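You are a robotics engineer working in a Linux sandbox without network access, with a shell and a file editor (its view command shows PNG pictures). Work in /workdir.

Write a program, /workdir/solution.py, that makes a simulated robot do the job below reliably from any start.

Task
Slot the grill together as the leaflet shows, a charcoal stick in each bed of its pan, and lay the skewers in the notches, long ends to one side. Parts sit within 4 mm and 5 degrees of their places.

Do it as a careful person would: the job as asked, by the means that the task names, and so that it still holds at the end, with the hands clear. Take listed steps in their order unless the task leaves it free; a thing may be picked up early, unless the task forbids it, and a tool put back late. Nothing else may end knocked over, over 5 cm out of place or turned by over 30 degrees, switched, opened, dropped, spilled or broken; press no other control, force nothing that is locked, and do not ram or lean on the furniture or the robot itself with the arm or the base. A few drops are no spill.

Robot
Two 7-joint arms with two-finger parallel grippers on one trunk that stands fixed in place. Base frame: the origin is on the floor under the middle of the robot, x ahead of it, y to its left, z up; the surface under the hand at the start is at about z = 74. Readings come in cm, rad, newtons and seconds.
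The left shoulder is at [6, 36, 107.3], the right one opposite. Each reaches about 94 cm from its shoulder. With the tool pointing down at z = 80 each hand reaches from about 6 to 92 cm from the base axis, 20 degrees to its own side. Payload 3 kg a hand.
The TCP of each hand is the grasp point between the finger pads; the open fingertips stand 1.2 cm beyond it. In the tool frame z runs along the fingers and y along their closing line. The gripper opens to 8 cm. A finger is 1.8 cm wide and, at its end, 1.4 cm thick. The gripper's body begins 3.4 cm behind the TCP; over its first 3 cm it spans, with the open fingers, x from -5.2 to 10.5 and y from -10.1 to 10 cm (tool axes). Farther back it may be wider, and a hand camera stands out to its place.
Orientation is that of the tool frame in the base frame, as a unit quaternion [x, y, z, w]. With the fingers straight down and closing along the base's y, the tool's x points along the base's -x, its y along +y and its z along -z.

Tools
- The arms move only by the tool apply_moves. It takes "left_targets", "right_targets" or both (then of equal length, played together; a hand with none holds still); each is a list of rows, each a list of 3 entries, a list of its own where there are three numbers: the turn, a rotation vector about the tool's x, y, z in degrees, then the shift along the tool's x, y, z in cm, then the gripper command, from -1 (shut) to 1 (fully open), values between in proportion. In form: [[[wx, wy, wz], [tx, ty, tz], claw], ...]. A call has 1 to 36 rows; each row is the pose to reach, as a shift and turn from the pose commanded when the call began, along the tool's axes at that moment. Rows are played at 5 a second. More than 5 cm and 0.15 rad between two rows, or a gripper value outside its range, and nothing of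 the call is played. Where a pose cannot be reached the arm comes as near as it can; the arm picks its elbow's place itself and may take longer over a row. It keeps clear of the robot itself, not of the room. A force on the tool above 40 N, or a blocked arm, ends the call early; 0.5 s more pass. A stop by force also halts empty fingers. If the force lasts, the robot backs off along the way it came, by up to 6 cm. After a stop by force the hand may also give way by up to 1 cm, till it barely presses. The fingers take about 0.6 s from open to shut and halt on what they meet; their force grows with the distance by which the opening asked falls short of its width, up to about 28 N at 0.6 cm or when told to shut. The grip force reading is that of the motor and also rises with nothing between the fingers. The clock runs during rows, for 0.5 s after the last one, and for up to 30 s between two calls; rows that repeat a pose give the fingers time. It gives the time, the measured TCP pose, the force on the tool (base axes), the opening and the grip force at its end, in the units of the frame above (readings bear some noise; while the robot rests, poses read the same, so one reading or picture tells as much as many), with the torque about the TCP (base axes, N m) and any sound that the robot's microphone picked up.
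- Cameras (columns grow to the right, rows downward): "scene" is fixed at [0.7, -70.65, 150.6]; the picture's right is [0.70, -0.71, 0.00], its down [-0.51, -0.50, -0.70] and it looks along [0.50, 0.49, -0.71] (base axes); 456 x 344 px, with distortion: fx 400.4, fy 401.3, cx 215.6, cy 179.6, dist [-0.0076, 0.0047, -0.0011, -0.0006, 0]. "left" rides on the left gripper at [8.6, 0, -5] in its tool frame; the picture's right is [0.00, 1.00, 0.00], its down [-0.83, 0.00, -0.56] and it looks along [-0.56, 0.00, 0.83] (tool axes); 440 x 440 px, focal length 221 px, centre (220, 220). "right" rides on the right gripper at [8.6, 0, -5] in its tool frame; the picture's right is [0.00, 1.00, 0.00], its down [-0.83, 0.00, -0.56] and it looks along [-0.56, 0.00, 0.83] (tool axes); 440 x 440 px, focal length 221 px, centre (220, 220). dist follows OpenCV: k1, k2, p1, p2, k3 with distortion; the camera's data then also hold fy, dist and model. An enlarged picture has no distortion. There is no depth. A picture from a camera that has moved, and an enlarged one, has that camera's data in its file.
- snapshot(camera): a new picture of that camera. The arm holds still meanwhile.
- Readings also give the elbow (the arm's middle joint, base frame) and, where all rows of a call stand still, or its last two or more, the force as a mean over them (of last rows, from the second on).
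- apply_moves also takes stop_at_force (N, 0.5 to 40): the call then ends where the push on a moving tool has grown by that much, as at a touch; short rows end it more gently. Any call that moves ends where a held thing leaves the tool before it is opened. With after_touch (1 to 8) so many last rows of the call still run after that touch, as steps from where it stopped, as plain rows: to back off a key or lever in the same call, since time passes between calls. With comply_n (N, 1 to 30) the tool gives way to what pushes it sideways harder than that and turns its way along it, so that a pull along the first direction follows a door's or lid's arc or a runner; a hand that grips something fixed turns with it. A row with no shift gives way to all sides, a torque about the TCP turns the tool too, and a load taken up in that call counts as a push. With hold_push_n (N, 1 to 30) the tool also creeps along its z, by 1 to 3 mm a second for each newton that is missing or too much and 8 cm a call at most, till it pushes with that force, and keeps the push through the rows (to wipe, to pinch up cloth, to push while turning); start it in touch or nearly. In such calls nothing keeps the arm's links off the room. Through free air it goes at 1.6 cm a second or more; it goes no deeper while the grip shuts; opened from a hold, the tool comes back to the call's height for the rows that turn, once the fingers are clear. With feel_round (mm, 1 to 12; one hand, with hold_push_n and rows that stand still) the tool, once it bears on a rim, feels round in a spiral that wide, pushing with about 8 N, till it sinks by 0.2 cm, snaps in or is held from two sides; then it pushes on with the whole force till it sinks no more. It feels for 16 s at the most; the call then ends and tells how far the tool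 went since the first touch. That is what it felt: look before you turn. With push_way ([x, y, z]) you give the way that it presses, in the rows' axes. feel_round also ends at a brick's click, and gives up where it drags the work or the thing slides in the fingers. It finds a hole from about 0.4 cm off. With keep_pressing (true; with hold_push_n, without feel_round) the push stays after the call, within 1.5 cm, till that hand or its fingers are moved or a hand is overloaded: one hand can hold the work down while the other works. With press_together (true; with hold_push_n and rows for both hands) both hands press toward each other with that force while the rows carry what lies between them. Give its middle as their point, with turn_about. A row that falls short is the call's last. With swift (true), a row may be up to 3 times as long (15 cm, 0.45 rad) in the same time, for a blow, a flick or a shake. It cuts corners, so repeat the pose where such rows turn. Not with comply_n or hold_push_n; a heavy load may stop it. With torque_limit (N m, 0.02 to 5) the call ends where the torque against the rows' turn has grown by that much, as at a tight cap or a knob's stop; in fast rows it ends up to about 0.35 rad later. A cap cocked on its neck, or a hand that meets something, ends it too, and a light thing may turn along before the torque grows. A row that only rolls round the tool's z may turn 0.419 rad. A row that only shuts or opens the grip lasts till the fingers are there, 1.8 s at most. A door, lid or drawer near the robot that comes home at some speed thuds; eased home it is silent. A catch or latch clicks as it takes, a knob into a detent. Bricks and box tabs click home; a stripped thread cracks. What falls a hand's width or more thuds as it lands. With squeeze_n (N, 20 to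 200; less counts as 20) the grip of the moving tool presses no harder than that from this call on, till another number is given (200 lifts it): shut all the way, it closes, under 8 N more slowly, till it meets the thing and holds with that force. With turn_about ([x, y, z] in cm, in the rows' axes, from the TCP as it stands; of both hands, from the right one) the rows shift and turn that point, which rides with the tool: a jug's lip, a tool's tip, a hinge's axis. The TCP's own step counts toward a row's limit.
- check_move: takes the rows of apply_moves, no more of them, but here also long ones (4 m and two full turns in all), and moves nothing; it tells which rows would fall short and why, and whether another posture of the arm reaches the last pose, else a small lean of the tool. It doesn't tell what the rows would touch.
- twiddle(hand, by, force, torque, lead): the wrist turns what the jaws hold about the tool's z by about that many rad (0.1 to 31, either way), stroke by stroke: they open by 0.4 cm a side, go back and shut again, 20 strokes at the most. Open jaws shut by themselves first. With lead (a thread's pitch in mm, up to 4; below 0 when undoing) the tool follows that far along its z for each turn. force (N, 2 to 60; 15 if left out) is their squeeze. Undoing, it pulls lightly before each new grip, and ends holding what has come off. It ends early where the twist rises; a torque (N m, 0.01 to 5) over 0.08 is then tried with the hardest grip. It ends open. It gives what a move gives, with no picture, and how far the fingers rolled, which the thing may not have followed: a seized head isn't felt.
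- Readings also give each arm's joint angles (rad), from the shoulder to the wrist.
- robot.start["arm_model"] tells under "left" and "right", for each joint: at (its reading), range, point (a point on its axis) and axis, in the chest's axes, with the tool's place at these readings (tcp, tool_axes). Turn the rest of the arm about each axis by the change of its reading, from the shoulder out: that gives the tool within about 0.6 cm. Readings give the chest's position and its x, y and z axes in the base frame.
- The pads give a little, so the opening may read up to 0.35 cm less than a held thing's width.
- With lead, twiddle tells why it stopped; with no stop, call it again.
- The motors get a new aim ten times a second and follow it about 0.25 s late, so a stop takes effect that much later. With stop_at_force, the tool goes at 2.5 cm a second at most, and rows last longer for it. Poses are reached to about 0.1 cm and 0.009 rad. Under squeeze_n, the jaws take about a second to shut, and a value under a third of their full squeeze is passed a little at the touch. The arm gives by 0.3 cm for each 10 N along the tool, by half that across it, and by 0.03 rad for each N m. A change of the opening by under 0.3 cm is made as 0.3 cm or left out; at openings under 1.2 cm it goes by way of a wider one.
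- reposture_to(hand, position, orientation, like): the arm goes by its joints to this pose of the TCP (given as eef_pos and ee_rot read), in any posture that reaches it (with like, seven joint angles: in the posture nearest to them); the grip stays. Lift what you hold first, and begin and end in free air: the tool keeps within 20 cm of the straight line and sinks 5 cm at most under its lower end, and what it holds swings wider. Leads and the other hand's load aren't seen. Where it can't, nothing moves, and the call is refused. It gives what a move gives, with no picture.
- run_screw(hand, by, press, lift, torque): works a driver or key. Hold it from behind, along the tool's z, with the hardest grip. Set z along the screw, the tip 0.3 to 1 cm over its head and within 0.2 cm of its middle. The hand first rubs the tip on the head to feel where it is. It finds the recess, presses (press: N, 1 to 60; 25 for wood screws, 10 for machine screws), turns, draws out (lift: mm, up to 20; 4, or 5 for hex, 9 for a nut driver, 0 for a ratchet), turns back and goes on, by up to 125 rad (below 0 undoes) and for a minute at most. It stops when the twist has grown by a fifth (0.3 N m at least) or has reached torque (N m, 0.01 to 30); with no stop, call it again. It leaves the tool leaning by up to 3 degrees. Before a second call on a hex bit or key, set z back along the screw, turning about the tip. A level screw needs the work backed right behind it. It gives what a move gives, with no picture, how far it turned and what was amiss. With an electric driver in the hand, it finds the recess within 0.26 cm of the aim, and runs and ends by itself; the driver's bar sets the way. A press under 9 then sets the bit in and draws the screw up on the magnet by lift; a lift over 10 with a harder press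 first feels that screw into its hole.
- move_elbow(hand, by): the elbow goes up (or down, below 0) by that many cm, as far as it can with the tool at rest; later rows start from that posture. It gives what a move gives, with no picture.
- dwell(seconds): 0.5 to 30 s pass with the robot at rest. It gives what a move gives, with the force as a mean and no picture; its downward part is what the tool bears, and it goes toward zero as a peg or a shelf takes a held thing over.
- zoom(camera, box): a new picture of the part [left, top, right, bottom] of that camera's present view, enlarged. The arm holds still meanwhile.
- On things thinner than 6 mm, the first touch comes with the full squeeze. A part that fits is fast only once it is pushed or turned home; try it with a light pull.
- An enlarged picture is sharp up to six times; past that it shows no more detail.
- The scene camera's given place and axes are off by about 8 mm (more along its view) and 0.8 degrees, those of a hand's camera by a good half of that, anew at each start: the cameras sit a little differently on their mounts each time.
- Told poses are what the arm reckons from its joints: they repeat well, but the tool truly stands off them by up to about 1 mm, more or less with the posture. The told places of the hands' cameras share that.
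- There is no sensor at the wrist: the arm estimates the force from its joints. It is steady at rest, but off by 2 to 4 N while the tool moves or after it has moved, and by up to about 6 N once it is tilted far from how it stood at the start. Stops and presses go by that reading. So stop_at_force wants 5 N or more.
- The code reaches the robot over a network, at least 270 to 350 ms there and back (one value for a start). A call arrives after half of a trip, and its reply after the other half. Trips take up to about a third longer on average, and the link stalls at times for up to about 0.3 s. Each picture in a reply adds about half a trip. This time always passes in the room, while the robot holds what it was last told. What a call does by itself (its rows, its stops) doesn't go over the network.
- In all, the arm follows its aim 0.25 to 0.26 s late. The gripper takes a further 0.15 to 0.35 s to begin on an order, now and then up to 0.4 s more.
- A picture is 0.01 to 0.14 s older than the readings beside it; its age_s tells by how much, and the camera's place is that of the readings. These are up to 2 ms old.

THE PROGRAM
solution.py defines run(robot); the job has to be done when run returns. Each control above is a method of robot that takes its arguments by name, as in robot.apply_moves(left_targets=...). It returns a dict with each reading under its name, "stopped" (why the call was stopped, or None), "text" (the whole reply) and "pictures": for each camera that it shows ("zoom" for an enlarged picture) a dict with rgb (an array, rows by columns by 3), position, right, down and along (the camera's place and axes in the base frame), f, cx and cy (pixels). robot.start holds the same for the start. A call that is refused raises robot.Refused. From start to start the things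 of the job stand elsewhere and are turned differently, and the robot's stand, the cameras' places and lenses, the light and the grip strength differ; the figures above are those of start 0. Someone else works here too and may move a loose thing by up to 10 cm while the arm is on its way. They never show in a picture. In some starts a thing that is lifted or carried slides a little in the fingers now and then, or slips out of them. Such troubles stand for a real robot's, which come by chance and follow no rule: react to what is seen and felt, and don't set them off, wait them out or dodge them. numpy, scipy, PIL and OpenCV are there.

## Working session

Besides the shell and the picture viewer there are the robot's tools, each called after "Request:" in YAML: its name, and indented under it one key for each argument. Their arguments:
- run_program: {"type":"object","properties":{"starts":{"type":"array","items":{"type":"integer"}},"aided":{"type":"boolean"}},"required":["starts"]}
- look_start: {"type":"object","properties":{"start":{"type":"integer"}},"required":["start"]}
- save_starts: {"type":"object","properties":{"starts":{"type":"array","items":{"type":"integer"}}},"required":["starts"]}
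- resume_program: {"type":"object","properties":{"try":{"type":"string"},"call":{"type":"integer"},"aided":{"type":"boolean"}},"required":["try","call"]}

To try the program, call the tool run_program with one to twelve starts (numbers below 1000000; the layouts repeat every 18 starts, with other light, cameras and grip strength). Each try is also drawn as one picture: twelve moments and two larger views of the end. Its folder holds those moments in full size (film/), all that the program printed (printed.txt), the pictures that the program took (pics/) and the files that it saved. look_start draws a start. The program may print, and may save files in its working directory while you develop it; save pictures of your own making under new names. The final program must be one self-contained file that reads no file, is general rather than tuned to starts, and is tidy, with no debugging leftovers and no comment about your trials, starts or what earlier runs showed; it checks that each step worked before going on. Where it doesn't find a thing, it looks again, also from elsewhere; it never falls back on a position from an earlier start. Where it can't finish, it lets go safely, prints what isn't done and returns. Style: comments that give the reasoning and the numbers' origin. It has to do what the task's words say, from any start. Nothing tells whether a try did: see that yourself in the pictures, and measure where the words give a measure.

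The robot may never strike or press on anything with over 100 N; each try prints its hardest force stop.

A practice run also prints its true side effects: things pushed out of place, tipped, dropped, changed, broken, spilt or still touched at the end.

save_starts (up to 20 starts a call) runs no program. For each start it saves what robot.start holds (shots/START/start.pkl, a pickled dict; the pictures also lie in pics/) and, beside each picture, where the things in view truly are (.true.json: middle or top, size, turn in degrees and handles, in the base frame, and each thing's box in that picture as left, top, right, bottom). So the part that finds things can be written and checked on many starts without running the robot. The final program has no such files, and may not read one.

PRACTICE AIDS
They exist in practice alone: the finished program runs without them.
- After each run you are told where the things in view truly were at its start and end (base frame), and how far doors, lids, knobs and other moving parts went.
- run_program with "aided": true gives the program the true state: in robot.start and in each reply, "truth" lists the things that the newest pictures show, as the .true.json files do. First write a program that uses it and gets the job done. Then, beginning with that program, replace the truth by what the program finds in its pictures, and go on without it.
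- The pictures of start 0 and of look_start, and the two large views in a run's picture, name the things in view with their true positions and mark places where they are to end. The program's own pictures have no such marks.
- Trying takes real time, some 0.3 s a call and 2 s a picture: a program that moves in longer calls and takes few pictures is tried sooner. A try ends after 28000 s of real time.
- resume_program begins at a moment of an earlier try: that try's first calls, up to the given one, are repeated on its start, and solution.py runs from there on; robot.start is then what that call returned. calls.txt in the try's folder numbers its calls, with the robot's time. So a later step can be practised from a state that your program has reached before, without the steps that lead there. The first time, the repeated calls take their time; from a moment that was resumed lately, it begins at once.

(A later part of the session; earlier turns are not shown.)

```bash
cd /workdir && cat src/f_plan.py
```

```text
# ---------------------------------------------------------------- planning

# pick and hold are the tool's pose in the thing's frame as the fingers come and once they are shut.
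# gap is the opening on the way, width the opening on the thing, cost how awkward the grip is.
Grip = namedtuple("Grip", "pick hold gap width cost")
# relay is the grip by which the other hand takes the thing over at the target, if it does.
Plan = namedtuple("Plan", "cost arm thing grip target relay", defaults=[None])


def release_gap(grip):
    """Just enough to let go: in the pan's outer beds the fingers have no more room."""
    return np.clip(grip.width + 0.5, 1.5, 8)


def pinches(shape, grip):
    """Whether a grip holds a plate by its edges, so that a finger is under it once it stands."""
    return shape in PLATES and grip.width > 1


def release_pose(thing, target):
    """Where the tool lets go of what it holds: a skewer 2 mm up, so that it is never pressed."""
    return shift(z=0.2 if thing.shape is SKEWER else 0.03) @ target @ inv(thing.local)


def on_grill(tool):
    """Whether a tool that lets go in this pose does so on the grill, not on the table."""
    return tool[2, 3] > TABLE + 6


def grips(shape, spots, gap, width, back=0, pitches=(), rolls=(), skews=(), flipped=0):
    """Grips at spots, each (frame with y along the closing line, cost), with the TCP that far back.

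    The hand may pitch about the closing line. It may also come rolled about a round thing or
    skewed to a light one, which then turns into line as the fingers shut.
    """
    found = []
    for (spot, cost), flip, pitch, roll, skew in itertools.product(
            spots, (0, 1), *([0, *both(*angles)] for angles in (pitches, rolls, skews))):
        tool = turn(z=180 * flip) @ DOWN @ turn(y=pitch) @ shift(z=-back)
        if clearance(spot @ tool @ hand_solid(gap)[6:], shape.solid) > 0.15:
            found.append(Grip(spot @ turn(z=skew) @ turn(x=roll) @ tool, spot @ tool,
                              min(8, gap + abs(skew) * width / 60), width,
                              cost + flip * flipped + abs(pitch) / 8 + abs(roll) / 6 + abs(skew) / 5))
    return found


STALK_SPOTS = [(shift(6.3), 0), (shift(7.5), 0.7), (shift(9), 2.5), (shift(11), 5),
               (shift(-5.1) @ turn(z=180), 4)]
GRIPS = {
    # By a slotted block, across it.
    BASE: grips(BASE, [(shift(x, 0, 3.1) @ turn(z=90), 0) for x in SLOTS], 5.2, 3.6),
    # Plates by their faces, over their middle of mass and as deep as the palm allows; or off
    # their middle, to leave room for the other hand. That one pinches a fallen plate by its
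    # edges, with one finger in the cut-out or on a tooth.
    END_PLATE: grips(END_PLATE, [(shift(z=7), 0), (shift(z=7.3), 1)], 1.8, 0.28, pitches=(5, 10))
    + grips(END_PLATE, [(shift(x, 0, 7.5), 4) for x in both(4, 4.8)], 3, 0.28, pitches=(20, 30))
    + grips(END_PLATE, [(shift(z=3.5) @ turn(x=a), 2) for a in both(90)], 8, 7, 1.4),
    SIDE_PLATE: grips(SIDE_PLATE, [(shift(z=5.4), 0), (shift(z=6), 1)], 1.8, 0.28, pitches=(5, 10))
    + grips(SIDE_PLATE, [(shift(x, 0, 6), 4) for x in both(3.3)], 3, 0.28, pitches=(20,))
    + grips(SIDE_PLATE, [(shift(x, 0, 3.8) @ turn(x=a), 2) for x in both(1.7) for a in both(90)],
            8, 7.6, 1.4),
    # By a long wall, with the fingertips just over the middle ridge.
    PAN: grips(PAN, [(shift(0, y, z), cost) for y in both(3.85) for z, cost in ((2.5, 0), (2.7, 1))],
               2, 0.28, pitches=(5, 10)),
    # By its sides, in a bed with a narrow opening; or by its ends, in a bed over the pan's walls.
    STICK: grips(STICK, [(shift(x), abs(x)) for x in (0, 1.1, -1.1, 2.2, -2.2)], 5.2, 3.3, 0.62,
                 pitches=(8, 16, 23, 28, 33, 40), skews=(12, 25, 35))
    + grips(STICK, [(shift(), 3)], 3.8, 3.3, 0.62, pitches=(8, 16))
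    + grips(STICK, [(shift(x), 7) for x in (0, 2.2, -2.2)], 5.2, 3.3, 0.7, pitches=(28, 33, 40),
            rolls=(10,), skews=(12,))
    + grips(STICK, [(shift(y=y) @ turn(z=90), 2 + abs(y)) for y in (0, 0.8, -0.8)], 8, 6.5, 0.4,
            pitches=(10, 20, 30, 40))
    + grips(STICK, [(turn(z=90), 6)], 8, 6.5, 1.8),
    # By the stalk, since the meat would keep a dent; best with the meat under the camera.
    # The more the hand is rolled, the shallower and narrower it has to grip to stay off the table.
    SKEWER: [grip for gap, back, rolls, extra in
             ((2.6, 0.5, (8,), 0), (1.7, 0.7, (8, 16), 1.5), (1.6, 0.82, (20,), 3))
             for grip in grips(SKEWER, [(spot, cost + extra) for spot, cost in STALK_SPOTS], gap, 0.7,
                               back, pitches=(8, 16, 25), rolls=rolls, skews=(15,), flipped=3)],
}
# Where the shut fingertips press on a thing to draw it along, coming from 7 mm over its top.
# They lean, since they chatter when they stand flat.
PRESSES = {
    shape: grips(shape, [(top @ shift(z=0.7) @ twist @ turn(y=lean), abs(lean) / 15)
                         for top in tops for twist in spin(np.arange(0, 180, 30))
                         for lean in both(18, 30, 45)], 0, 0, 1.2)
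    for shape, tops in (
        (STICK, [shift(x, 0, 1.5) for x in (0, *both(2.2))]),
        (SKEWER, [shift(x, 0, 0.4) for x in (11, -5)]),
        (END_PLATE, [shift(z=4.5) @ turn(x=a) for a in both(90)]),
        (SIDE_PLATE, [shift(x, 0, 4) @ turn(x=a) for x in (0, *both(11)) for a in both(90)]))}
# Poses of a plate between the hands: high before the chest, and tilted so that both point down.
MEETINGS = stack(shift(*place) @ turn(z=yaw) @ turn(x=roll)
                 for place in lattice((40, 46, 52), (-6, 0, 6), TABLE + 26)
                 for yaw in range(0, 360, 15) for roll in both(45))
# From 8 cm short of a grip, the thing is in the middle of the hand camera's picture.
STAND_OFF = shift(z=-8)
# The room that a moving arm keeps; the survey's errors are a few mm.
MARGIN = 2
# Rather than follow a plan that costs over EASY, the thing is laid down and taken anew.
EASY, HARD = 7, 30
PAN_PLACE = shift(z=6.5)


def leaflet_steps(long_ends, pan=PAN_PLACE):
    """The parts in the leaflet's order, each with its places in the frame of the grill's base.

    The slots' floor is 1.6 high. The end plates' cut-outs are 7 above that and take the pan's tabs
    (2.1 above its bottom); their slits are 7.5 above it and meet those of the side plates (2.5).
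    """
    return [(END_PLATE, [shift(x, 0, 1.6) @ turn(z=90) for x in SLOTS]),
            (PAN, [PAN_PLACE]),
            (STICK, [pan @ shift(x, 0, 1.9) @ turn(z=90) for x in BEDS]),
            (SIDE_PLATE, [shift(0, y, 6.6) for y in SLITS]),
            (SKEWER, [shift(x, 0, 13.64) @ turn(z=90 * long_ends) for x in NOTCHES])]


def either_way(shape, pose):
    """The poses in which the shape fills the same place."""
    return pose @ spin([0] if shape is SKEWER else [0, 180])


def targets(shape, stand, places):
    """The poses that fill these places of a grill whose base has the pose stand."""
    return join(either_way(shape, stand @ place) for place in places)


class Planner:
    """Chooses grips, free spots, viewpoints and paths that are in reach and touch nothing."""

    def __init__(self, world, arms):
        self.world, self.arms = world, arms

    def crowding(self, arm, pose, gap, thing, support, reserved=join([])):
        """The cost of the hand's way to a grip or a release: it may come close to the table and
        to what supports the thing, and should keep away from all else."""
        solid = arm.solid(pose @ np.array([shift(z=-back) for back in (0, 2, 4, 6, 8)]), gap, False)
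        # The fingertips are rounded, so the corners of their boxes may overlap things a little.
        near = [other.solid for other in support if other is not thing]
        play = clearance(solid, join([TABLE_SOLID, *near]))
        if play < -0.08:
            return np.inf
        room = clearance(solid, join([self.world.solid(thing, *support), reserved]))
        return 4 * max(1.2 - room, 0) ** 2 + 20 * max(0.05 - play, 0) if room > 0.25 else np.inf

    def other(self, arm):
        return self.arms[arm is self.arms[0]]

    def around(self, thing):
        """All that a thing may bump into when it slides."""
        on_board = self.world.floor(thing.pose[None, :3, 3]) > TABLE
        return self.world.solid(thing, *(self.world.all(TRAY) if on_board else []))

    def taking(self, arm, thing, grip, reserved=join([])):
        carried = isinstance(thing.parent, Thing)
        support = self.world.group(thing.parent) if carried else self.world.all(TRAY)
        # A thing that the fingers turn into line needs the room to swing.
        turned = thing.pose @ grip.pick @ inv(grip.hold)
        if (abs(turned[:3, 0] @ thing.pose[:3, 1]) > 0.1
                and clearance(turned @ thing.shape.solid, self.around(thing)) < 0.5):
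            return np.inf
        return self.crowding(arm, thing.pose @ grip.pick, grip.gap, thing, support, reserved)

    def reaching(self, arm, drops):
        return arm.strain(drops) + arm.strain(shift(z=7) @ drops)

    def leaving(self, arm, thing, grip, drop):
        support = self.world.group(self.world.base) if on_grill(drop) else []
        # A place is not free while a like part lies amiss in it.
        like = join(other.solid for other in support if other.shape is thing.shape and other is not thing)
        if clearance(drop @ inv(grip.hold) @ thing.shape.solid, like) < 0:
            return np.inf
        return self.crowding(arm, drop, release_gap(grip), thing, support)

    def options(self, things, choices=GRIPS):
        """(cost, arm, thing, grip) for the grips on these things, the cheapest first. A grip that
        has failed on a thing costs more each time."""
        options = []
        for thing, arm in itertools.product(things, self.arms):
            if arm.held is thing:
                options.append((arm.grip.cost, arm, thing, arm.grip._replace(hold=inv(thing.local))))
            elif not isinstance(thing.parent, Arm):
                choice = choices[thing.shape]
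                picks = thing.pose @ stack(grip.pick for grip in choice)
                strains = arm.strain(picks) + arm.strain(picks @ STAND_OFF)
                options += [(grip.cost + strain + 1.5 * thing.failed.count(id(grip)), arm, thing, grip)
                            for grip, strain in zip(choice, strains)]
        return sorted(options, key=lambda option: option[0])

    def plan(self, things, goals, costs=0, limit=HARD, reserved=join([])):
        """The cheapest way, under limit, to bring one of these like things to one of the goals
        (with their own costs) in one grip; or None."""
        best = None
        for cost, arm, thing, grip in self.options(things) if len(goals) else []:
            if cost + np.min(costs) >= limit:
                break
            if pinches(thing.shape, grip):
                continue
            drops = goals @ grip.hold
            # Other things being equal, the way is short and the wrist turns little.
            way = arm.polar(drops) - arm.polar(thing.pose @ grip.pick)
            totals = cost + costs + self.reaching(arm, drops) + abs(way) @ [2, 2, 0, 0, 0, 1] / 1000
            if totals.min() < limit and arm.held is not thing:
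                totals += self.taking(arm, thing, grip, reserved)
            for k in np.argsort(totals)[:20]:
                if totals[k] < limit:
                    total = totals[k] + self.leaving(arm, thing, grip, drops[k])
                    if total < limit:
                        best, limit = Plan(total, arm, thing, grip, goals[k]), total
        return best

    def easiest(self, thing, limit, reserved=join([])):
        """The cost of the easiest grip on a thing, or limit if that is less."""
        for cost, arm, _, grip in self.options([thing]):
            if cost < limit:
                limit = min(limit, cost + self.taking(arm, thing, grip, reserved))
        return limit

    def walled_in(self, thing, reserved):
        """Whether a thing will be much harder to take once the reserved room is built up."""
        limit = max(self.easiest(thing, HARD) + 2, 4)
        return limit < HARD and self.easiest(thing, limit, reserved) == limit

    def free_spots(self, thing, reserved):
        """Poses in which a thing could lie on the table, each with a cost for want of room."""
        others = join([self.world.solid(thing), reserved])
        spots, costs = [], []
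        for place in lattice(np.arange(30, 85, 3), np.arange(-51, 52, 3), TABLE + at_rest(thing.shape)[2, 3]):
            inside = self.world.inside_table(place)
            if inside > 1 and clearance(box(1, 1, 1, shift(*place)), others) > 2:
                for spot in shift(*place) @ spin(np.arange(0, 360, 30)):
                    room = clearance(spot @ thing.shape.solid, others)
                    if room > 2:
                        spots.append(spot)
                        costs.append(5 - room + max(5 - inside, 0) / 4)
        return stack(spots), np.array(costs)

    def detour(self, thing, goals, reserved):
        """A plan that lays a thing on a free spot from which it can be brought to a target."""
        if not isinstance(thing.parent, Arm) and self.easiest(thing, HARD) == HARD:
            return None
        spots, costs = self.free_spots(thing, reserved)
        # Only spots count from which an arm that gets to the target can take the thing plainly.
        choice = sorted(GRIPS[thing.shape], key=lambda grip: grip.cost)
        drops = swept(goals, stack(grip.hold for grip in choice if grip.cost < 3))
        costs = costs + norm(spots[:, :3, 3] - thing.pose[:3, 3], axis=1) / 30 + np.min(
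            [arm.strain(spots @ choice[0].hold) + self.reaching(arm, drops).min() for arm in self.arms], 0)
        for _ in range(12):
            chosen = np.argsort(costs)[:400]
            plan = self.plan([thing], spots[chosen], costs[chosen])
            if not plan:
                break
            laid = Thing(thing.shape, plan.target)
            if (self.plan([laid], goals, limit=EASY, reserved=reserved)
                    and not self.walled_in(laid, reserved)):
                return plan
            costs[norm(spots[:, :3, 3] - plan.target[:3, 3], axis=1) < 5] += 1.5
        return None

    def relay(self, thing, goals):
        """A plan that pinches a fallen plate and holds it out to the other hand, which can then
        bring it to one of the goals."""
        best, limit = None, HARD
        for cost, giver, _, pinch in self.options([thing]):
            if cost >= limit or not pinches(thing.shape, pinch):
                continue
            cost += self.taking(giver, thing, pinch)
            taker = self.other(giver)
            for grip in GRIPS[thing.shape]:
                if (pinches(thing.shape, grip) or
                        clearance(pinch.hold @ hand_solid(8), grip.hold @ hand_solid(grip.gap)) < 0.8):
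                    continue
                # Each hand is at its grip, or on its way to it or from it.
                ways = [(arm, MEETINGS[:, None] @ hold @ np.array([np.eye(4), STAND_OFF]))
                        for arm, hold in ((giver, pinch.hold), (taker, grip.hold))]
                totals = (cost + grip.cost + self.reaching(taker, goals @ grip.hold).min()
                          + sum((arm.strain(way) + 1 + way[..., 2, 2]).sum(1) for arm, way in ways))
                for k in np.argsort(totals):
                    if totals[k] >= limit:
                        break
                    solids = [arm.solid(way[k], gap) for (arm, way), gap in zip(ways, (8, grip.gap))]
                    plan = Plan(totals[k], giver, thing, pinch, MEETINGS[k], grip)
                    if (clearance(*solids) > 0.7 and clearance(join(solids), self.world.solid()) > 3
                            and self.gets_to_meeting(plan)):
                        best, limit = plan, plan.cost
        return best

    def gets_to_meeting(self, plan):
        """Whether the hand that takes a plate over has a path past the one that holds it out."""
        giver, taker = copy(plan.arm), copy(self.other(plan.arm))
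        giver.pose, giver.gap = plan.target @ plan.grip.hold, 8
        giver.held = Thing(plan.thing.shape, inv(plan.grip.hold))
        taker.pose, taker.gap = taker.camera_at(*PARK), plan.relay.gap
        goal = plan.target @ plan.relay.pick @ STAND_OFF
        return Planner(self.world, [giver, taker]).path(taker, goal, 0)

    def freeing(self, thing, way):
        """How far a thing has to slide that way till it is easy to take; infinite if it bumps into
        something first, or leaves the part of the table that is known."""
        world, own, others = self.world, thing.pose, self.around(thing)
        room = min(clearance(thing.solid, others), 0.3) - 0.15
        inside, found = min(world.inside_table(own[:3, 3]), 0), []
        for length in np.arange(1.5, 22, 1.5):
            thing.pose = shift(*way * length) @ own
            if clearance(thing.solid, others) < room or world.inside_table(thing.pose[:3, 3]) < inside:
                break
            thing.pose = world.lying(thing.shape, thing.pose)
            if self.easiest(thing, 2 * EASY) < 2 * EASY:
                found.append(length)
            # It goes 3 cm farther if it can, since it may lag or turn.
            if len(found) == 3:
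                break
        thing.pose = own
        return max(found, default=np.inf)

    def drag(self, thing):
        """A plan that draws a thing which no grip gets at toward where one does, by pressing on
        it. If the hand cannot follow all the way, a later plan does the rest."""
        best, limit = None, HARD
        if thing.parent or thing.shape not in PRESSES:
            return None
        presses, boards = self.options([thing], PRESSES), self.world.all(TRAY)
        middle = carry(thing.pose, thing.shape.corners).mean(0)
        for way in spin(heading(thing.pose[:3, 0]) + np.arange(0, 360, 30))[:, :3, 0]:
            length = self.freeing(thing, way)
            for cost, arm, _, press in presses:
                if cost + length / 5 >= limit:
                    break
                # A thing keeps its heading only if it is drawn by its middle or its leading end.
                lead = (thing.pose @ press.pick @ shift(z=1.2))[:3, 3] - middle
                if norm((lead - max(lead @ way, 0) * way)[:2]) > 1.2:
                    continue
                worst = 0
                for gone in np.arange(0, length + 1, 1.5):
                    slid = shift(*way * gone) @ thing.pose
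                    pose = slid @ press.pick
                    worst = max(worst, arm.strain(pose) + self.crowding(arm, pose, 0, thing, boards))
                    if cost + worst + length / 5 >= limit:
                        break
                    total = cost + worst + length / 5 + (length - gone) / 2
                    if gone > 2 and total < limit:
                        best, limit = Plan(total, arm, thing, press, slid), total
        return best

    def serves(self, arm, shape, place):
        """Whether the arm easily gets such a part to that place. Plates cannot be laid down for
        the other hand to take, so it has to reach one of them, too."""
        easy = [grip for grip in GRIPS[shape] if grip.cost < 1.1]
        strains = self.reaching(arm, swept(either_way(shape, place), stack(grip.hold for grip in easy)))
        if shape in PLATES:
            plates = stack(plate.pose for plate in self.world.all(shape))
            strains += arm.strain(swept(plates, stack(grip.pick for grip in easy))).min(initial=np.inf)
        return strains.min() < 1

    def workable(self, base_pose):
        return all(any(self.serves(arm, shape, base_pose @ place) for arm in self.arms)
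                   for shape, places in leaflet_steps(self.long_ends(base_pose)) for place in places)

    def long_ends(self, base_pose):
        """The side of the base (along its y) that faces the arm nearest to the skewers."""
        skewers = np.mean([skewer.pose[:3, 3] for skewer in self.world.all(SKEWER)] or [UP], 0)
        arm = min(self.arms, key=lambda arm: norm(arm.shoulder - skewers))
        return 1 if (arm.shoulder - base_pose[:3, 3]) @ base_pose[:3, 1] > 0 else -1

    def better_stands(self, base):
        """Poses close to the base's own in which all of the grill is in reach, with their costs."""
        others, own = self.world.solid(base), self.world.lying(BASE, base.pose)
        changes = lattice(np.arange(-15, 16, 1.5), np.arange(-15, 16, 1.5), np.arange(-90, 91, 10))
        # Its ends go 0.25 cm for each degree.
        costs = norm(changes * [1, 1, 0.25], axis=1) / 3
        found = []
        for k in np.argsort(costs):
            pose = shift(*changes[k, :2]) @ own @ turn(z=changes[k, 2])
            room = clearance(pose @ BASE.solid, others)
            ends = carry(pose, lattice(both(13), both(6), 0))
            if room > 1 and min(map(self.world.inside_table, ends)) > 0 and self.workable(pose):
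                found.append((pose, costs[k] + max(3 - room, 0)))
                if len(found) == 20:
                    break
        return stack(pose for pose, _ in found), np.array([cost for _, cost in found])

    def obstacles(self, arm):
        other = self.other(arm)
        return join([TABLE_SOLID, self.world.solid(), other.solid(other.pose, other.gap)])

    def clear_of_all(self, arm, pose):
        """The pose raised till the arm and its load are free by the margin."""
        obstacles = self.obstacles(arm)
        return next((raised for raised in (shift(z=rise) @ pose for rise in np.arange(2, 12, 0.5))
                     if clearance(arm.solid(raised, arm.gap), obstacles) >= MARGIN), shift(z=12) @ pose)

    def within_reach(self, arm, pose, height):
        """The pose at that height, drawn in or pushed out as far as the arm's reach asks."""
        polar = arm.polar(pose)
        polar[2] = height - arm.shoulder[2]
        poses = arm.from_polar(polar + np.outer([0, *both(*range(1, 16))], np.eye(6)[1]))
        return poses[np.isfinite(arm.strain(poses)).argmax()]

    def path(self, arm, goal, lowest):
        """Waypoints up, across at the lowest clear height from lowest on, and down to the goal;
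        none if there is no clear way."""
        obstacles = self.obstacles(arm)
        room = min(MARGIN, clearance(arm.solid([arm.pose, goal], arm.gap), obstacles)) - 0.3
        for height in np.arange(max(lowest, min(arm.pose[2, 3], goal[2, 3])), 124, 2.5):
            tops = [self.within_reach(arm, end, max(height, end[2, 3])) for end in (arm.pose, goal)]
            points = [arm.pose, *tops, goal]
            legs = [arm.between(*pair, np.linspace(0, 1, count))
                    for pair, count in zip(zip(points, points[1:]), (8, 40, 8))]
            if all(clearance(arm.solid(leg, arm.gap), obstacles) >= room for leg in legs):
                return [end for start, end in zip(points, points[1:-1])
                        if not close(start, end, 0.3, 1) and not close(end, goal, 0.3, 1)] + [goal]
        return []

    def viewpoint(self, arm, thing, pose):
        """A pose from which the arm's camera has a free, slanting view of a part's long side."""
        obstacles, middle = self.obstacles(arm), (pose @ shift(z=6))[:3, 3]
        other = self.other(arm)
        points = carry(pose, thing.shape.edges[::8, :3])
        angles = lattice(np.arange(0, 360, 10), (28, 36, 45), (26, 32, 38, 44))
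        # The camera looks 34 degrees off the fingers; the part is to be 4 below the picture's middle.
        poses = np.array([shift(*middle) @ turn(z=azimuth) @ turn(y=elevation) @ shift(-distance)
                          @ turn(y=-elevation) @ DOWN @ turn(y=elevation - 52)
                          @ shift(*-CAMERA_MOUNT[:3, 3]) for azimuth, elevation, distance in angles])
        eyes = (poses @ arm.mount)[:, :3, 3]
        facing = abs(unit(eyes - middle) @ pose[:3, 1])
        costs = arm.strain(poses) + 4 * (1 - facing) + angles[:, 2] / 30
        best, limit = None, 8
        for k in np.argsort(costs):
            if costs[k] >= limit:
                break
            solid = arm.solid(poses[k], arm.gap)
            if (clearance(solid, obstacles) > 3
                    and clearance(solid, other.solid([other.pose, shift(z=-8) @ other.pose], 8)) > 4):
                cost = costs[k] + 5 * hidden(points, eyes[k], obstacles).mean()
                if cost < limit and self.path(arm, poses[k], 0):
                    best, limit = poses[k], cost
        if best is None:
            raise Trouble(f"no place to see the {thing.shape.name} from")
        return best
```

```bash
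cd /workdir && cat src/d_world.py
```

```text
# ---------------------------------------------------------------- what stands where

class Thing:
    """A shape at a pose. It rides with its parent (the base, the holder or a hand), if any, and
    it is askew if it has fallen so that it does not lie level."""

    def __init__(self, shape, pose, parent=None, askew=False):
        self.shape, self.parent, self.askew = shape, parent, askew
        self.pose = pose
        # The grips that have failed on it, and a factor on how far it may be off its place.
        self.failed, self.slack = [], 1

    @property
    def pose(self):
        return self.parent.pose @ self.local if self.parent else self.local

    @pose.setter
    def pose(self, pose):
        self.local = inv(self.parent.pose) @ pose if self.parent else pose

    @property
    def solid(self):
        return self.pose @ self.shape.solid

    @property
    def spread(self):
        """The doubt about its pose after a survey."""
        return 0.3 * self.shape.unit_step if self.askew else lying_spread(self.shape)

    def attach(self, parent):
        pose = self.pose
        self.parent, self.askew = parent, False
        self.pose = pose


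def assembled(shape, parts):
    """One shape of a thing and of the (shape, pose) parts that ride with it. Only plates have so
    little play in their seats that their edges tell where the whole stands."""
    members = [(shape, np.eye(4))] + parts
    return Shape(shape.name, join([pose @ member.solid for member, pose in members]),
                 np.vstack([carry_edges(pose, member.edges) for member, pose in members
                            if member is shape or member in PLATES]),
                 [(colour, weight, carry(pose, points)) for member, pose in members
                  for colour, weight, points in member.standing],
                 join([pose @ member.core for member, pose in members]))


def righted(shape, pose):
    """A pose that fills the same place, rolled as far upright as the shape's symmetry allows."""
    roll = np.degrees(np.arctan2(pose[2, 1], pose[2, 2]))
    return pose @ turn(x=-{SKEWER.name: roll, STICK.name: 60 * round(roll / 60)}.get(shape.name, 0))


def lowest(shape, poses):
    return carry(poses, shape.corners)[..., 2].min(-1)


def at_rest(shape):
    """The pose in which a shape lies on a level floor at the origin; a plate lies on its face."""
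    pose = turn(x=90 * (shape in PLATES))
    return shift(z=-lowest(shape, pose)) @ pose


def lying_spread(shape):
    """The doubt about a thing that was seen lying there; a skewer may lean on the board's edge."""
    swing = 40 / np.ptp(shape.corners[:, 0])
    if shape is SKEWER:
        return np.array([0.4, 0.3, 0.05, 0.01, 1, 2])
    if shape in PLATES:
        return np.array([0.4, 0.02, 0.4, 0.05, swing, 0.05])
    return np.array([0.4, 0.4, 0.02 if shape is STICK else 0.05, 0.05, 0.05, swing])


# What the job has. Large things come first, since what is found is left out of later searches.
INVENTORY = [(BASE, 1), (LEAFLET, 1), (HOLDER, 1), (PAN, 1), (TRAY, 1), (SIDE_PLATE, 2),
             (END_PLATE, 2), (SKEWER, 7), (STICK, 4)]
SMALL = SKEWER, STICK
PLATES = END_PLATE, SIDE_PLATE
# How far a part that was let go may have settled from where it was held.
SETTLED = [0.3, 0.3, 0.2, 1.5, 1.5, 1.5]
# The merit of a find is the share of its edges plus that of its colours that the pictures show.
Find = namedtuple("Find", "merit pose")
NOTHING = Find(1.15, None)
TABLE_SOLID = box((0, 130), 100, (TABLE - 5, TABLE))


class World:
    """The things found so far, and the finding and measuring of them in pictures."""

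    def __init__(self):
        self.things, self.lost = [], []
        self.footholds = np.zeros((0, 2), np.float32)
        self.rng = np.random.default_rng(0)

    def all(self, shape):
        return [thing for thing in self.things if thing.shape is shape]

    @property
    def base(self):
        return next(iter(self.all(BASE)), None)

    def riders(self, thing):
        return [other for other in self.things if other.parent is thing]

    def group(self, thing):
        return [thing, *self.riders(thing)]

    def solid(self, *without):
        """Everything but these things, their riders, and what is in a hand."""
        return join([thing.solid for thing in self.things
                     if thing not in without and thing.parent not in without
                     and not isinstance(thing.parent, Arm)])

    def whole(self, thing):
        return assembled(thing.shape, [(rider.shape, rider.local) for rider in self.riders(thing)])

    def vacant_slots(self):
        """(parent, shape, pose) of the slots for plates in the holder and the grill that hold none."""
        slots = [(holder, *place) for holder in self.all(HOLDER) for place in HOLDER_PLACES]
        slots += [(base, shape, place) for base in self.all(BASE)
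                  for shape, places in leaflet_steps(1) if shape in PLATES for place in places]
        return [(parent, shape, parent.pose @ slot) for parent, shape, slot in slots
                if all(abs((inv(slot) @ plate.local)[1, 3]) > 2
                       for plate in self.riders(parent) if plate.shape is shape)]

    def inside_table(self, place):
        """How far a place lies inside the ring of places where things stood, all on the table."""
        outline = cv2.convexHull(self.footholds)
        return cv2.pointPolygonTest(outline, (float(place[0]), float(place[1])), True)

    def fit(self, shape, pose, spread, views, others):
        """The pose that fits the pictures' edges, and the share of the edges that they show."""
        def sights(guess):
            solid = join([others, guess @ shape.core])
            return [(view, view.visible_edges(guess, shape.edges, solid, 900 // len(views)))
                    for view in views]

        pose, support = fit_edges(pose, np.array(spread, float), sights)
        return righted(shape, pose), support

    def floor(self, places):
        """The height of what lies under these places: the table, or the skewer board on it."""
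        on_board = [(abs(carry(inv(board.solid[0]), places)[:, :2]) < 1).all(1)
                    for board in self.all(TRAY)]
        return TABLE + sum(on_board, np.zeros(len(places)))

    def lying(self, shape, pose):
        """The pose made level and set down."""
        floor = self.floor(pose[None, :3, 3])[0] if shape in SMALL else TABLE
        return shift(*pose[:2, 3], floor) @ spin(heading(pose[:3, 0])) @ at_rest(shape)

    def guess(self, thing):
        return thing.pose if thing.parent or thing.askew else self.lying(thing.shape, thing.pose)

    def sight(self, thing, views, spread):
        """The pose in which the views show a thing with its riders, or None if they do not."""
        guess = self.guess(thing)
        loads = [other.solid for other in self.things
                 if isinstance(other.parent, Arm) and other is not thing]
        shape, others = self.whole(thing), join([self.solid(thing), *loads])
        best, bar = None, 0.5
        # After a middling fit it may be farther off than thought, but that has to fit much better.
        for scale in (1, np.where(np.array(spread) > 0.1, 3, 1)):
            pose, support = self.fit(shape, guess, np.multiply(spread, scale), views, others)
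            if support > bar:
                best, bar = pose, support + 0.12
            if bar > 0.9:
                break
            bar = max(bar, 0.75)
        return best

    def expect(self, thing, views, spread):
        pose = self.sight(thing, views, spread)
        if pose is None:
            raise Trouble(f"the {thing.shape.name} is not where it should be")
        return pose

    def measure(self, thing, views, spread):
        thing.pose = self.expect(thing, views, spread)

    def masks(self, views, *without):
        return [view.uncovered(self.solid(*without, *self.all(TRAY))) for view in views]

    def confirm(self, shape, guess, spread, views, masks, *without):
        """The find near a guess that both edges and colours bear out. Since strong edges nearby
        can draw a fit away, a second one keeps close to the guess."""
        best = NOTHING
        for scale in (1, 0.2):
            pose, support = self.fit(shape, guess, scale * spread, views, self.solid(*without))
            like = likeness(shape, pose, views, masks)
            if min(like, support) > 0.45 and like + support > best.merit:
                best = Find(like + support, pose)
        return best

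    def search(self, shape, rests, spread, possible, views, masks, *without):
        """The find of a shape that lies as one of the rests, at a pose that is possible."""
        refuted = []

        def allowed(poses):
            # Nearer than 22 cm stands the robot itself.
            places = poses[:, :3, 3]
            return np.all([possible(poses), places[:, 0] > 22, norm(places[:, :2], axis=1) < 130,
                           *(norm(places - place, axis=1) > 3 for place in refuted)], 0)

        for _ in range(3):
            guess = likeliest_pose(shape, rests, spread, views, masks, allowed, self.rng)
            if guess is None:
                break
            find = self.confirm(shape, guess, spread, views, masks, *without)
            if find is not NOTHING:
                return find
            refuted.append(guess[:3, 3])
        return NOTHING

    def search_level(self, shape, views, *without):
        """Looks for a thing that lies level on the table or, if it is small, on the board."""
        def on_floor(poses):
            floor = self.floor(poses[:, :3, 3]) if shape in SMALL else TABLE
            return abs(poses[:, 2, 3] - at_rest(shape)[2, 3] - floor) < 0.5

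        rests = stack(shift(z=TABLE + board) @ at_rest(shape) for board in (0, shape in SMALL))
        return self.search(shape, rests, lying_spread(shape), on_floor, views,
                           self.masks(views, *without), *without)

    def search_askew(self, lost, views, on_grill):
        """Looks for a thing that lies anyhow near where it was lost: on the table or on something
        low, or else on the grill. There only the parts of its own colour can be masked out."""
        shape, colour = lost.shape, lost.shape.patches[0][0]
        if on_grill:
            heights, middle, radius = range(2, 15), self.base.pose[:3, 3], 19
            alike = join(thing.solid for thing in self.things if thing.shape is LEAFLET
                         or any(patch[0] == colour for patch in thing.shape.patches))
            masks = [view.uncovered(alike) for view in views]
        else:
            heights, middle, radius, masks = range(3), lost.pose[:3, 3], 25, self.masks(views)

        def near(poses):
            height = lowest(shape, poses) - TABLE
            return ((norm((poses[:, :3, 3] - middle)[:, :2], axis=1) < radius)
                    & (height > heights[0] - 0.7) & (height < heights[-1] + 1.3))

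        tilts = steps_to_poses(self.rng.normal(size=(200, 6)) * [0, 0, 0, 25, 15, 0])
        rests = stack(shift(z=TABLE + height - lowest(shape, tilt)) @ tilt
                      for tilt in tilts @ at_rest(shape) for height in heights)
        return self.search(shape, rests, 0.6 * shape.unit_step, near, views, masks)

    def lose(self, thing):
        """Notes that it is no longer known where a thing is."""
        thing.attach(None)
        self.things.remove(thing)
        self.lost.append(thing)

    def enter(self, shape, pose, parent=None, askew=False):
        """Notes a find. If it is a thing that was lost, its failed grips still count."""
        thing = Thing(shape, pose, parent, askew)
        for lost in [lost for lost in self.lost if lost.shape is shape][:1]:
            self.lost.remove(lost)
            thing.failed = lost.failed
        self.things.append(thing)
        return thing

    def check_table(self, views):
        """Checks what stands on the table. What a grip has failed on is looked for afresh."""
        for thing in [thing for thing in self.things if thing.failed]:
            if thing.parent in (None, *self.all(HOLDER)):
                self.lose(thing)
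        for thing in [thing for thing in self.things if thing.parent is None]:
            if self.riders(thing):
                pose = self.sight(thing, views, thing.spread)
                if pose is None:
                    pose = self.search_level(self.whole(thing), views, thing).pose
                if pose is not None:
                    thing.pose = pose
            elif thing.shape is not HOLDER:
                pose = self.confirm(thing.shape, self.guess(thing), thing.spread, views,
                                    self.masks(views, thing), thing).pose
                if pose is None:
                    self.lose(thing)
                else:
                    thing.pose = pose

    def check_grill(self, views):
        """Checks the loose parts that lie uppermost on the grill. A close look has told their
        places better than a survey does, so they count as moved only if they are far off."""
        parts = self.riders(self.base) if self.base else []
        covered = any(part.shape is SKEWER for part in parts)
        for part in parts:
            if part.shape is SKEWER or part.shape is STICK and not covered:
                # Most likely it still lies in its seat, which fixes its height and its roll.
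                pose, support = self.fit(part.shape, part.pose, part.spread, views, self.solid(part))
                if support < 0.55:
                    pose = self.sight(part, views, SETTLED)
                if pose is None:
                    self.lose(part)
                elif not close(pose, part.pose, 0.6, 6):
                    part.pose = pose

    def check_slots(self, views):
        """Looks for lost plates in the vacant slots of the holder and the grill, anywhere along
        them. A plate that is there shows over two thirds of its edges, one that is not about half."""
        for parent, shape, slot in self.vacant_slots():
            if len(self.all(shape)) < 2:
                fits = [self.fit(shape, slot @ shift(x), [0.6, 0.3, 0.05, 1, 0.1, 1],
                                 views, self.solid()) for x in (0, *both(1.5, 3))]
                pose, support = max(fits, key=lambda fit: fit[1])
                play = 0.4 if parent is self.base else 1.5
                if support > 0.58 and abs(step_between(slot, pose)[1]) < play:
                    self.enter(shape, pose, parent)

    def find(self, shape, views):
        """Looks for one more thing of this shape; returns whether there is one."""
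        parts = HOLDER_PLACES if shape is HOLDER else []
        best = level = self.search_level(assembled(shape, parts) if parts else shape, views)
        parent = None
        for lost in [lost for lost in self.lost if lost.shape is shape]:
            # With its greater freedom, a leaning pose has to fit clearly better than a level one.
            rival = self.search_askew(lost, views, on_grill=False)
            if rival.merit > best.merit + 0.15:
                best = rival
            if best is NOTHING and self.base:
                best, parent = self.search_askew(lost, views, on_grill=True), self.base
                break
        if best is NOTHING:
            return False
        thing = self.enter(shape, best.pose, parent, askew=best is not level)
        self.things += [Thing(part, best.pose @ place, thing) for part, place in parts]
        # What is large stands on the table with all of its foot; a skewer may overhang.
        foot = carry(best.pose, shape.corners * (shape is not SKEWER))[:, :2]
        self.footholds = np.vstack([self.footholds, foot], dtype=np.float32)
        return True

    def take_stock(self, views):
        """Checks what is known and looks for what is not; returns whether all things are found."""
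        self.check_table(views)
        self.check_grill(views)
        self.check_slots(views)
        for shape, count in INVENTORY:
            while len(self.all(shape)) < count and self.find(shape, views):
                pass
        return not self.lost and all(len(self.all(shape)) == count for shape, count in INVENTORY)
```

```bash
cd /workdir && awk 'length>100{print FILENAME":"FNR": "length}' src/*.py | awk -F: '{c[$1]++} END{for(k in c) print k, c[k]}'; cat dev/ed.py; cat dev/wrap.py; cat dev/build.sh
```

```text
src/e_arm.py 6
src/f_plan.py 19
src/d_world.py 3
src/b_shapes.py 4
src/c_view.py 1
src/g_job.py 6
def sub(f,a,b):
    f='/workdir/src/'+[x for x in __import__('os').listdir('/workdir/src') if x.startswith(f+'_')][0] if len(f)==1 else f
    s=open(f).read(); assert s.count(a)==1,(f,a,s.count(a)); open(f,'w').write(s.replace(a,b))

def between(f,a,b,new):
    f='/workdir/src/'+[x for x in __import__('os').listdir('/workdir/src') if x.startswith(f+'_')][0]
    s=open(f).read(); assert s.count(a)==1,(a,s.count(a)); i=s.index(a); j=s.index(b,i) if b else len(s); open(f,'w').write(s[:i]+new+s[j:])


# ================================================================ development wrapper
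import pickle, time, traceback
np.set_printoptions(precision=2, suppress=True, linewidth=200)
_LOG = []
_STATE = {"t": 0, "n": 0, "truth": None, "file": None}
def _log(*a):
    line = " ".join(str(x) for x in a)
    _LOG.append(line)
    if _STATE["file"]: print("#%d t%.0f" % (_STATE["n"], _STATE["t"]), line, file=_STATE["file"], flush=True)
def _p(pose): return "%s y%.1f" % (pose[:3, 3], heading(pose[:3, 0]))
_NAMES = {"base": "grill base", "end plate": "grill end plate", "side plate": "notched side plate", "pan": "charcoal pan", "charcoal stick": "charcoal stick", "skewer": "pork skewer"}
_MID = {"base": (0, 0, 2), "end plate": (0, 0, 5), "side plate": (0, 0, 3.8), "pan": (0, 0, 1.2), "charcoal stick": (0, 0, 0), "skewer": (3.15, 0, 0)}
def _err(name, pose):
    T = _STATE["truth"]
    if not T or name not in _NAMES: return ""
    mid = carry(pose, np.array([_MID[name]], float))[0]
    c = [np.array(t.get("middle", t.get("centre", t.get("position", [0, 0, 0]))), float) for t in T if t.get("name") == _NAMES[name]]
    return "err %s" % (mid - min(c, key=lambda x: norm(x - mid))) if c else ""
class _Rec:
    def __init__(s, robot):
        s.r, s.calls, s.start, s.Refused = robot, [], robot.start, robot.Refused
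    def __getattr__(s, name):
        def call(**kw):
            r = getattr(s.r, name)(**kw)
            s.calls.append((name, kw, {k: v for k, v in r.items() if k != "pictures" and (k != "truth" or name != "apply_moves")}))
            _STATE["n"] += 1; _STATE["t"] = r.get("time", _STATE["t"])
            if r.get("truth") and r.get("pictures"): _STATE["truth"] = r["truth"]
            if "left_eef_pos" in r: _STATE["last"] = r
            extra = [l for l in r["text"].split("\n") if not l.startswith(("left_", "right_", "chest", "time", "left joints", "right joints", "truth", "stops so far"))]
            if name == "apply_moves" and (r["stopped"] or extra): _log("   REPLY", r["stopped"], [e[:200] for e in extra if e != r["stopped"]])
            return r
        return call
def _wrap(cls, name, after):
    f = getattr(cls, name)
    def g(s, *a, **k):
        t = time.process_time(); r = f(s, *a, **k); after(s, r, time.process_time() - t, *a, **k); return r
    setattr(cls, name, g)
def _after_play(s, r, dt, poses, **k):
    L = _STATE["last"]; m = s.read(L); d = step_between(poses[-1], m)
    _log("  play", s.side[0], len(poses), _p(poses[-1]), "off %.2f %.1f" % (norm(d[:3]), norm(d[3:])), "op", s.opening, "F", L[s.side + "_contact_force"],
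         "elb", (np.array(L[s.side + "_elbow"]) - s.joints(m)[1]).round(0), "gentle" if "stop_at_force" in k else "")
_wrap(Arm, "play", _after_play)
_wrap(World, "fit", lambda s, r, dt, shape, pose, spread, views, others: _log(" fit", shape.name, len(views), _p(r[0]), "step", step_between(pose, r[0]), "sup %.2f" % r[1], _err(shape.name, r[0])))
_FITS, _VIEWS = [], {}
def _keep(s, r, dt, shape, pose, spread, views, others):
    for v in views:
        if not hasattr(v, "kept"): v.kept = dict(rgb=v.rgb.astype(np.uint8), f=v.focal, centre=v.centre, hand=v.hand, wood=v.wood)
    _FITS.append(dict(n=_STATE["n"], name=shape.name, guess=pose, spread=spread, views=[dict(v.kept, camera=v.camera.copy()) for v in views], others=others, pose=r[0], support=r[1], truth=_STATE["truth"],
        things=[(t.shape.name, t.pose) for t in s.things]))
_wrap(World, "fit", _keep)
_wrap(World, "search", lambda s, r, dt, shape, rests, *a, **k: _log("SEARCH%d" % (len(rests) // 200) if len(rests) > 9 else "search", shape.name, "none" if r[1] is None else "%s up %s merit %.2f %s" % (_p(r[1]), r[1][:3, 2], r[0], _err(shape.name, r[1])), "%.1fs" % dt))
_wrap(Arm, "reposture", lambda s, r, dt: _log("REPOSTURE", s.side, s.angles, _p(s.pose)))
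_wrap(Arm, "calibrate", lambda s, r, dt: _log("mount", s.side, step_between(CAMERA_MOUNT, s.mount)))
_wrap(Job, "next_plan", lambda s, r, dt: _log("PLAN", r and "%s %s cost %.1f from %s to %s grip %s" % (r.arm.side, r.thing.shape.name, r.cost, _p(r.thing.pose), _p(r.target), step_between(DOWN, r.grip.pick)), "%.1fs" % dt))
def _tinit(s, *a):
    Exception.__init__(s, *a); _log("TROUBLE", *a); print("#%d" % _STATE["n"], end=" ")
Trouble.__init__ = _tinit
_run = run
def run(robot):
    _STATE["file"] = open("log.txt", "w"); rec = _Rec(robot); t = time.process_time()
    try:
        _run(rec)
    except Exception:
        _log(traceback.format_exc()); print(traceback.format_exc()[-600:])
    finally:
        pickle.dump((robot.start, rec.calls), open("rec.pkl", "wb")); pickle.dump(_FITS, open("fits.pkl", "wb"))
        print("calls", len(rec.calls), "time %.0f cpu %.0f" % (_STATE["t"], time.process_time() - t))
#!/bin/sh
# build.sh [dev]
cd /workdir; cat src/[a-z]_*.py > solution.py
[ "$1" = dev ] && cat dev/wrap.py >> solution.py
python -m py_compile solution.py && wc -l solution.py
```

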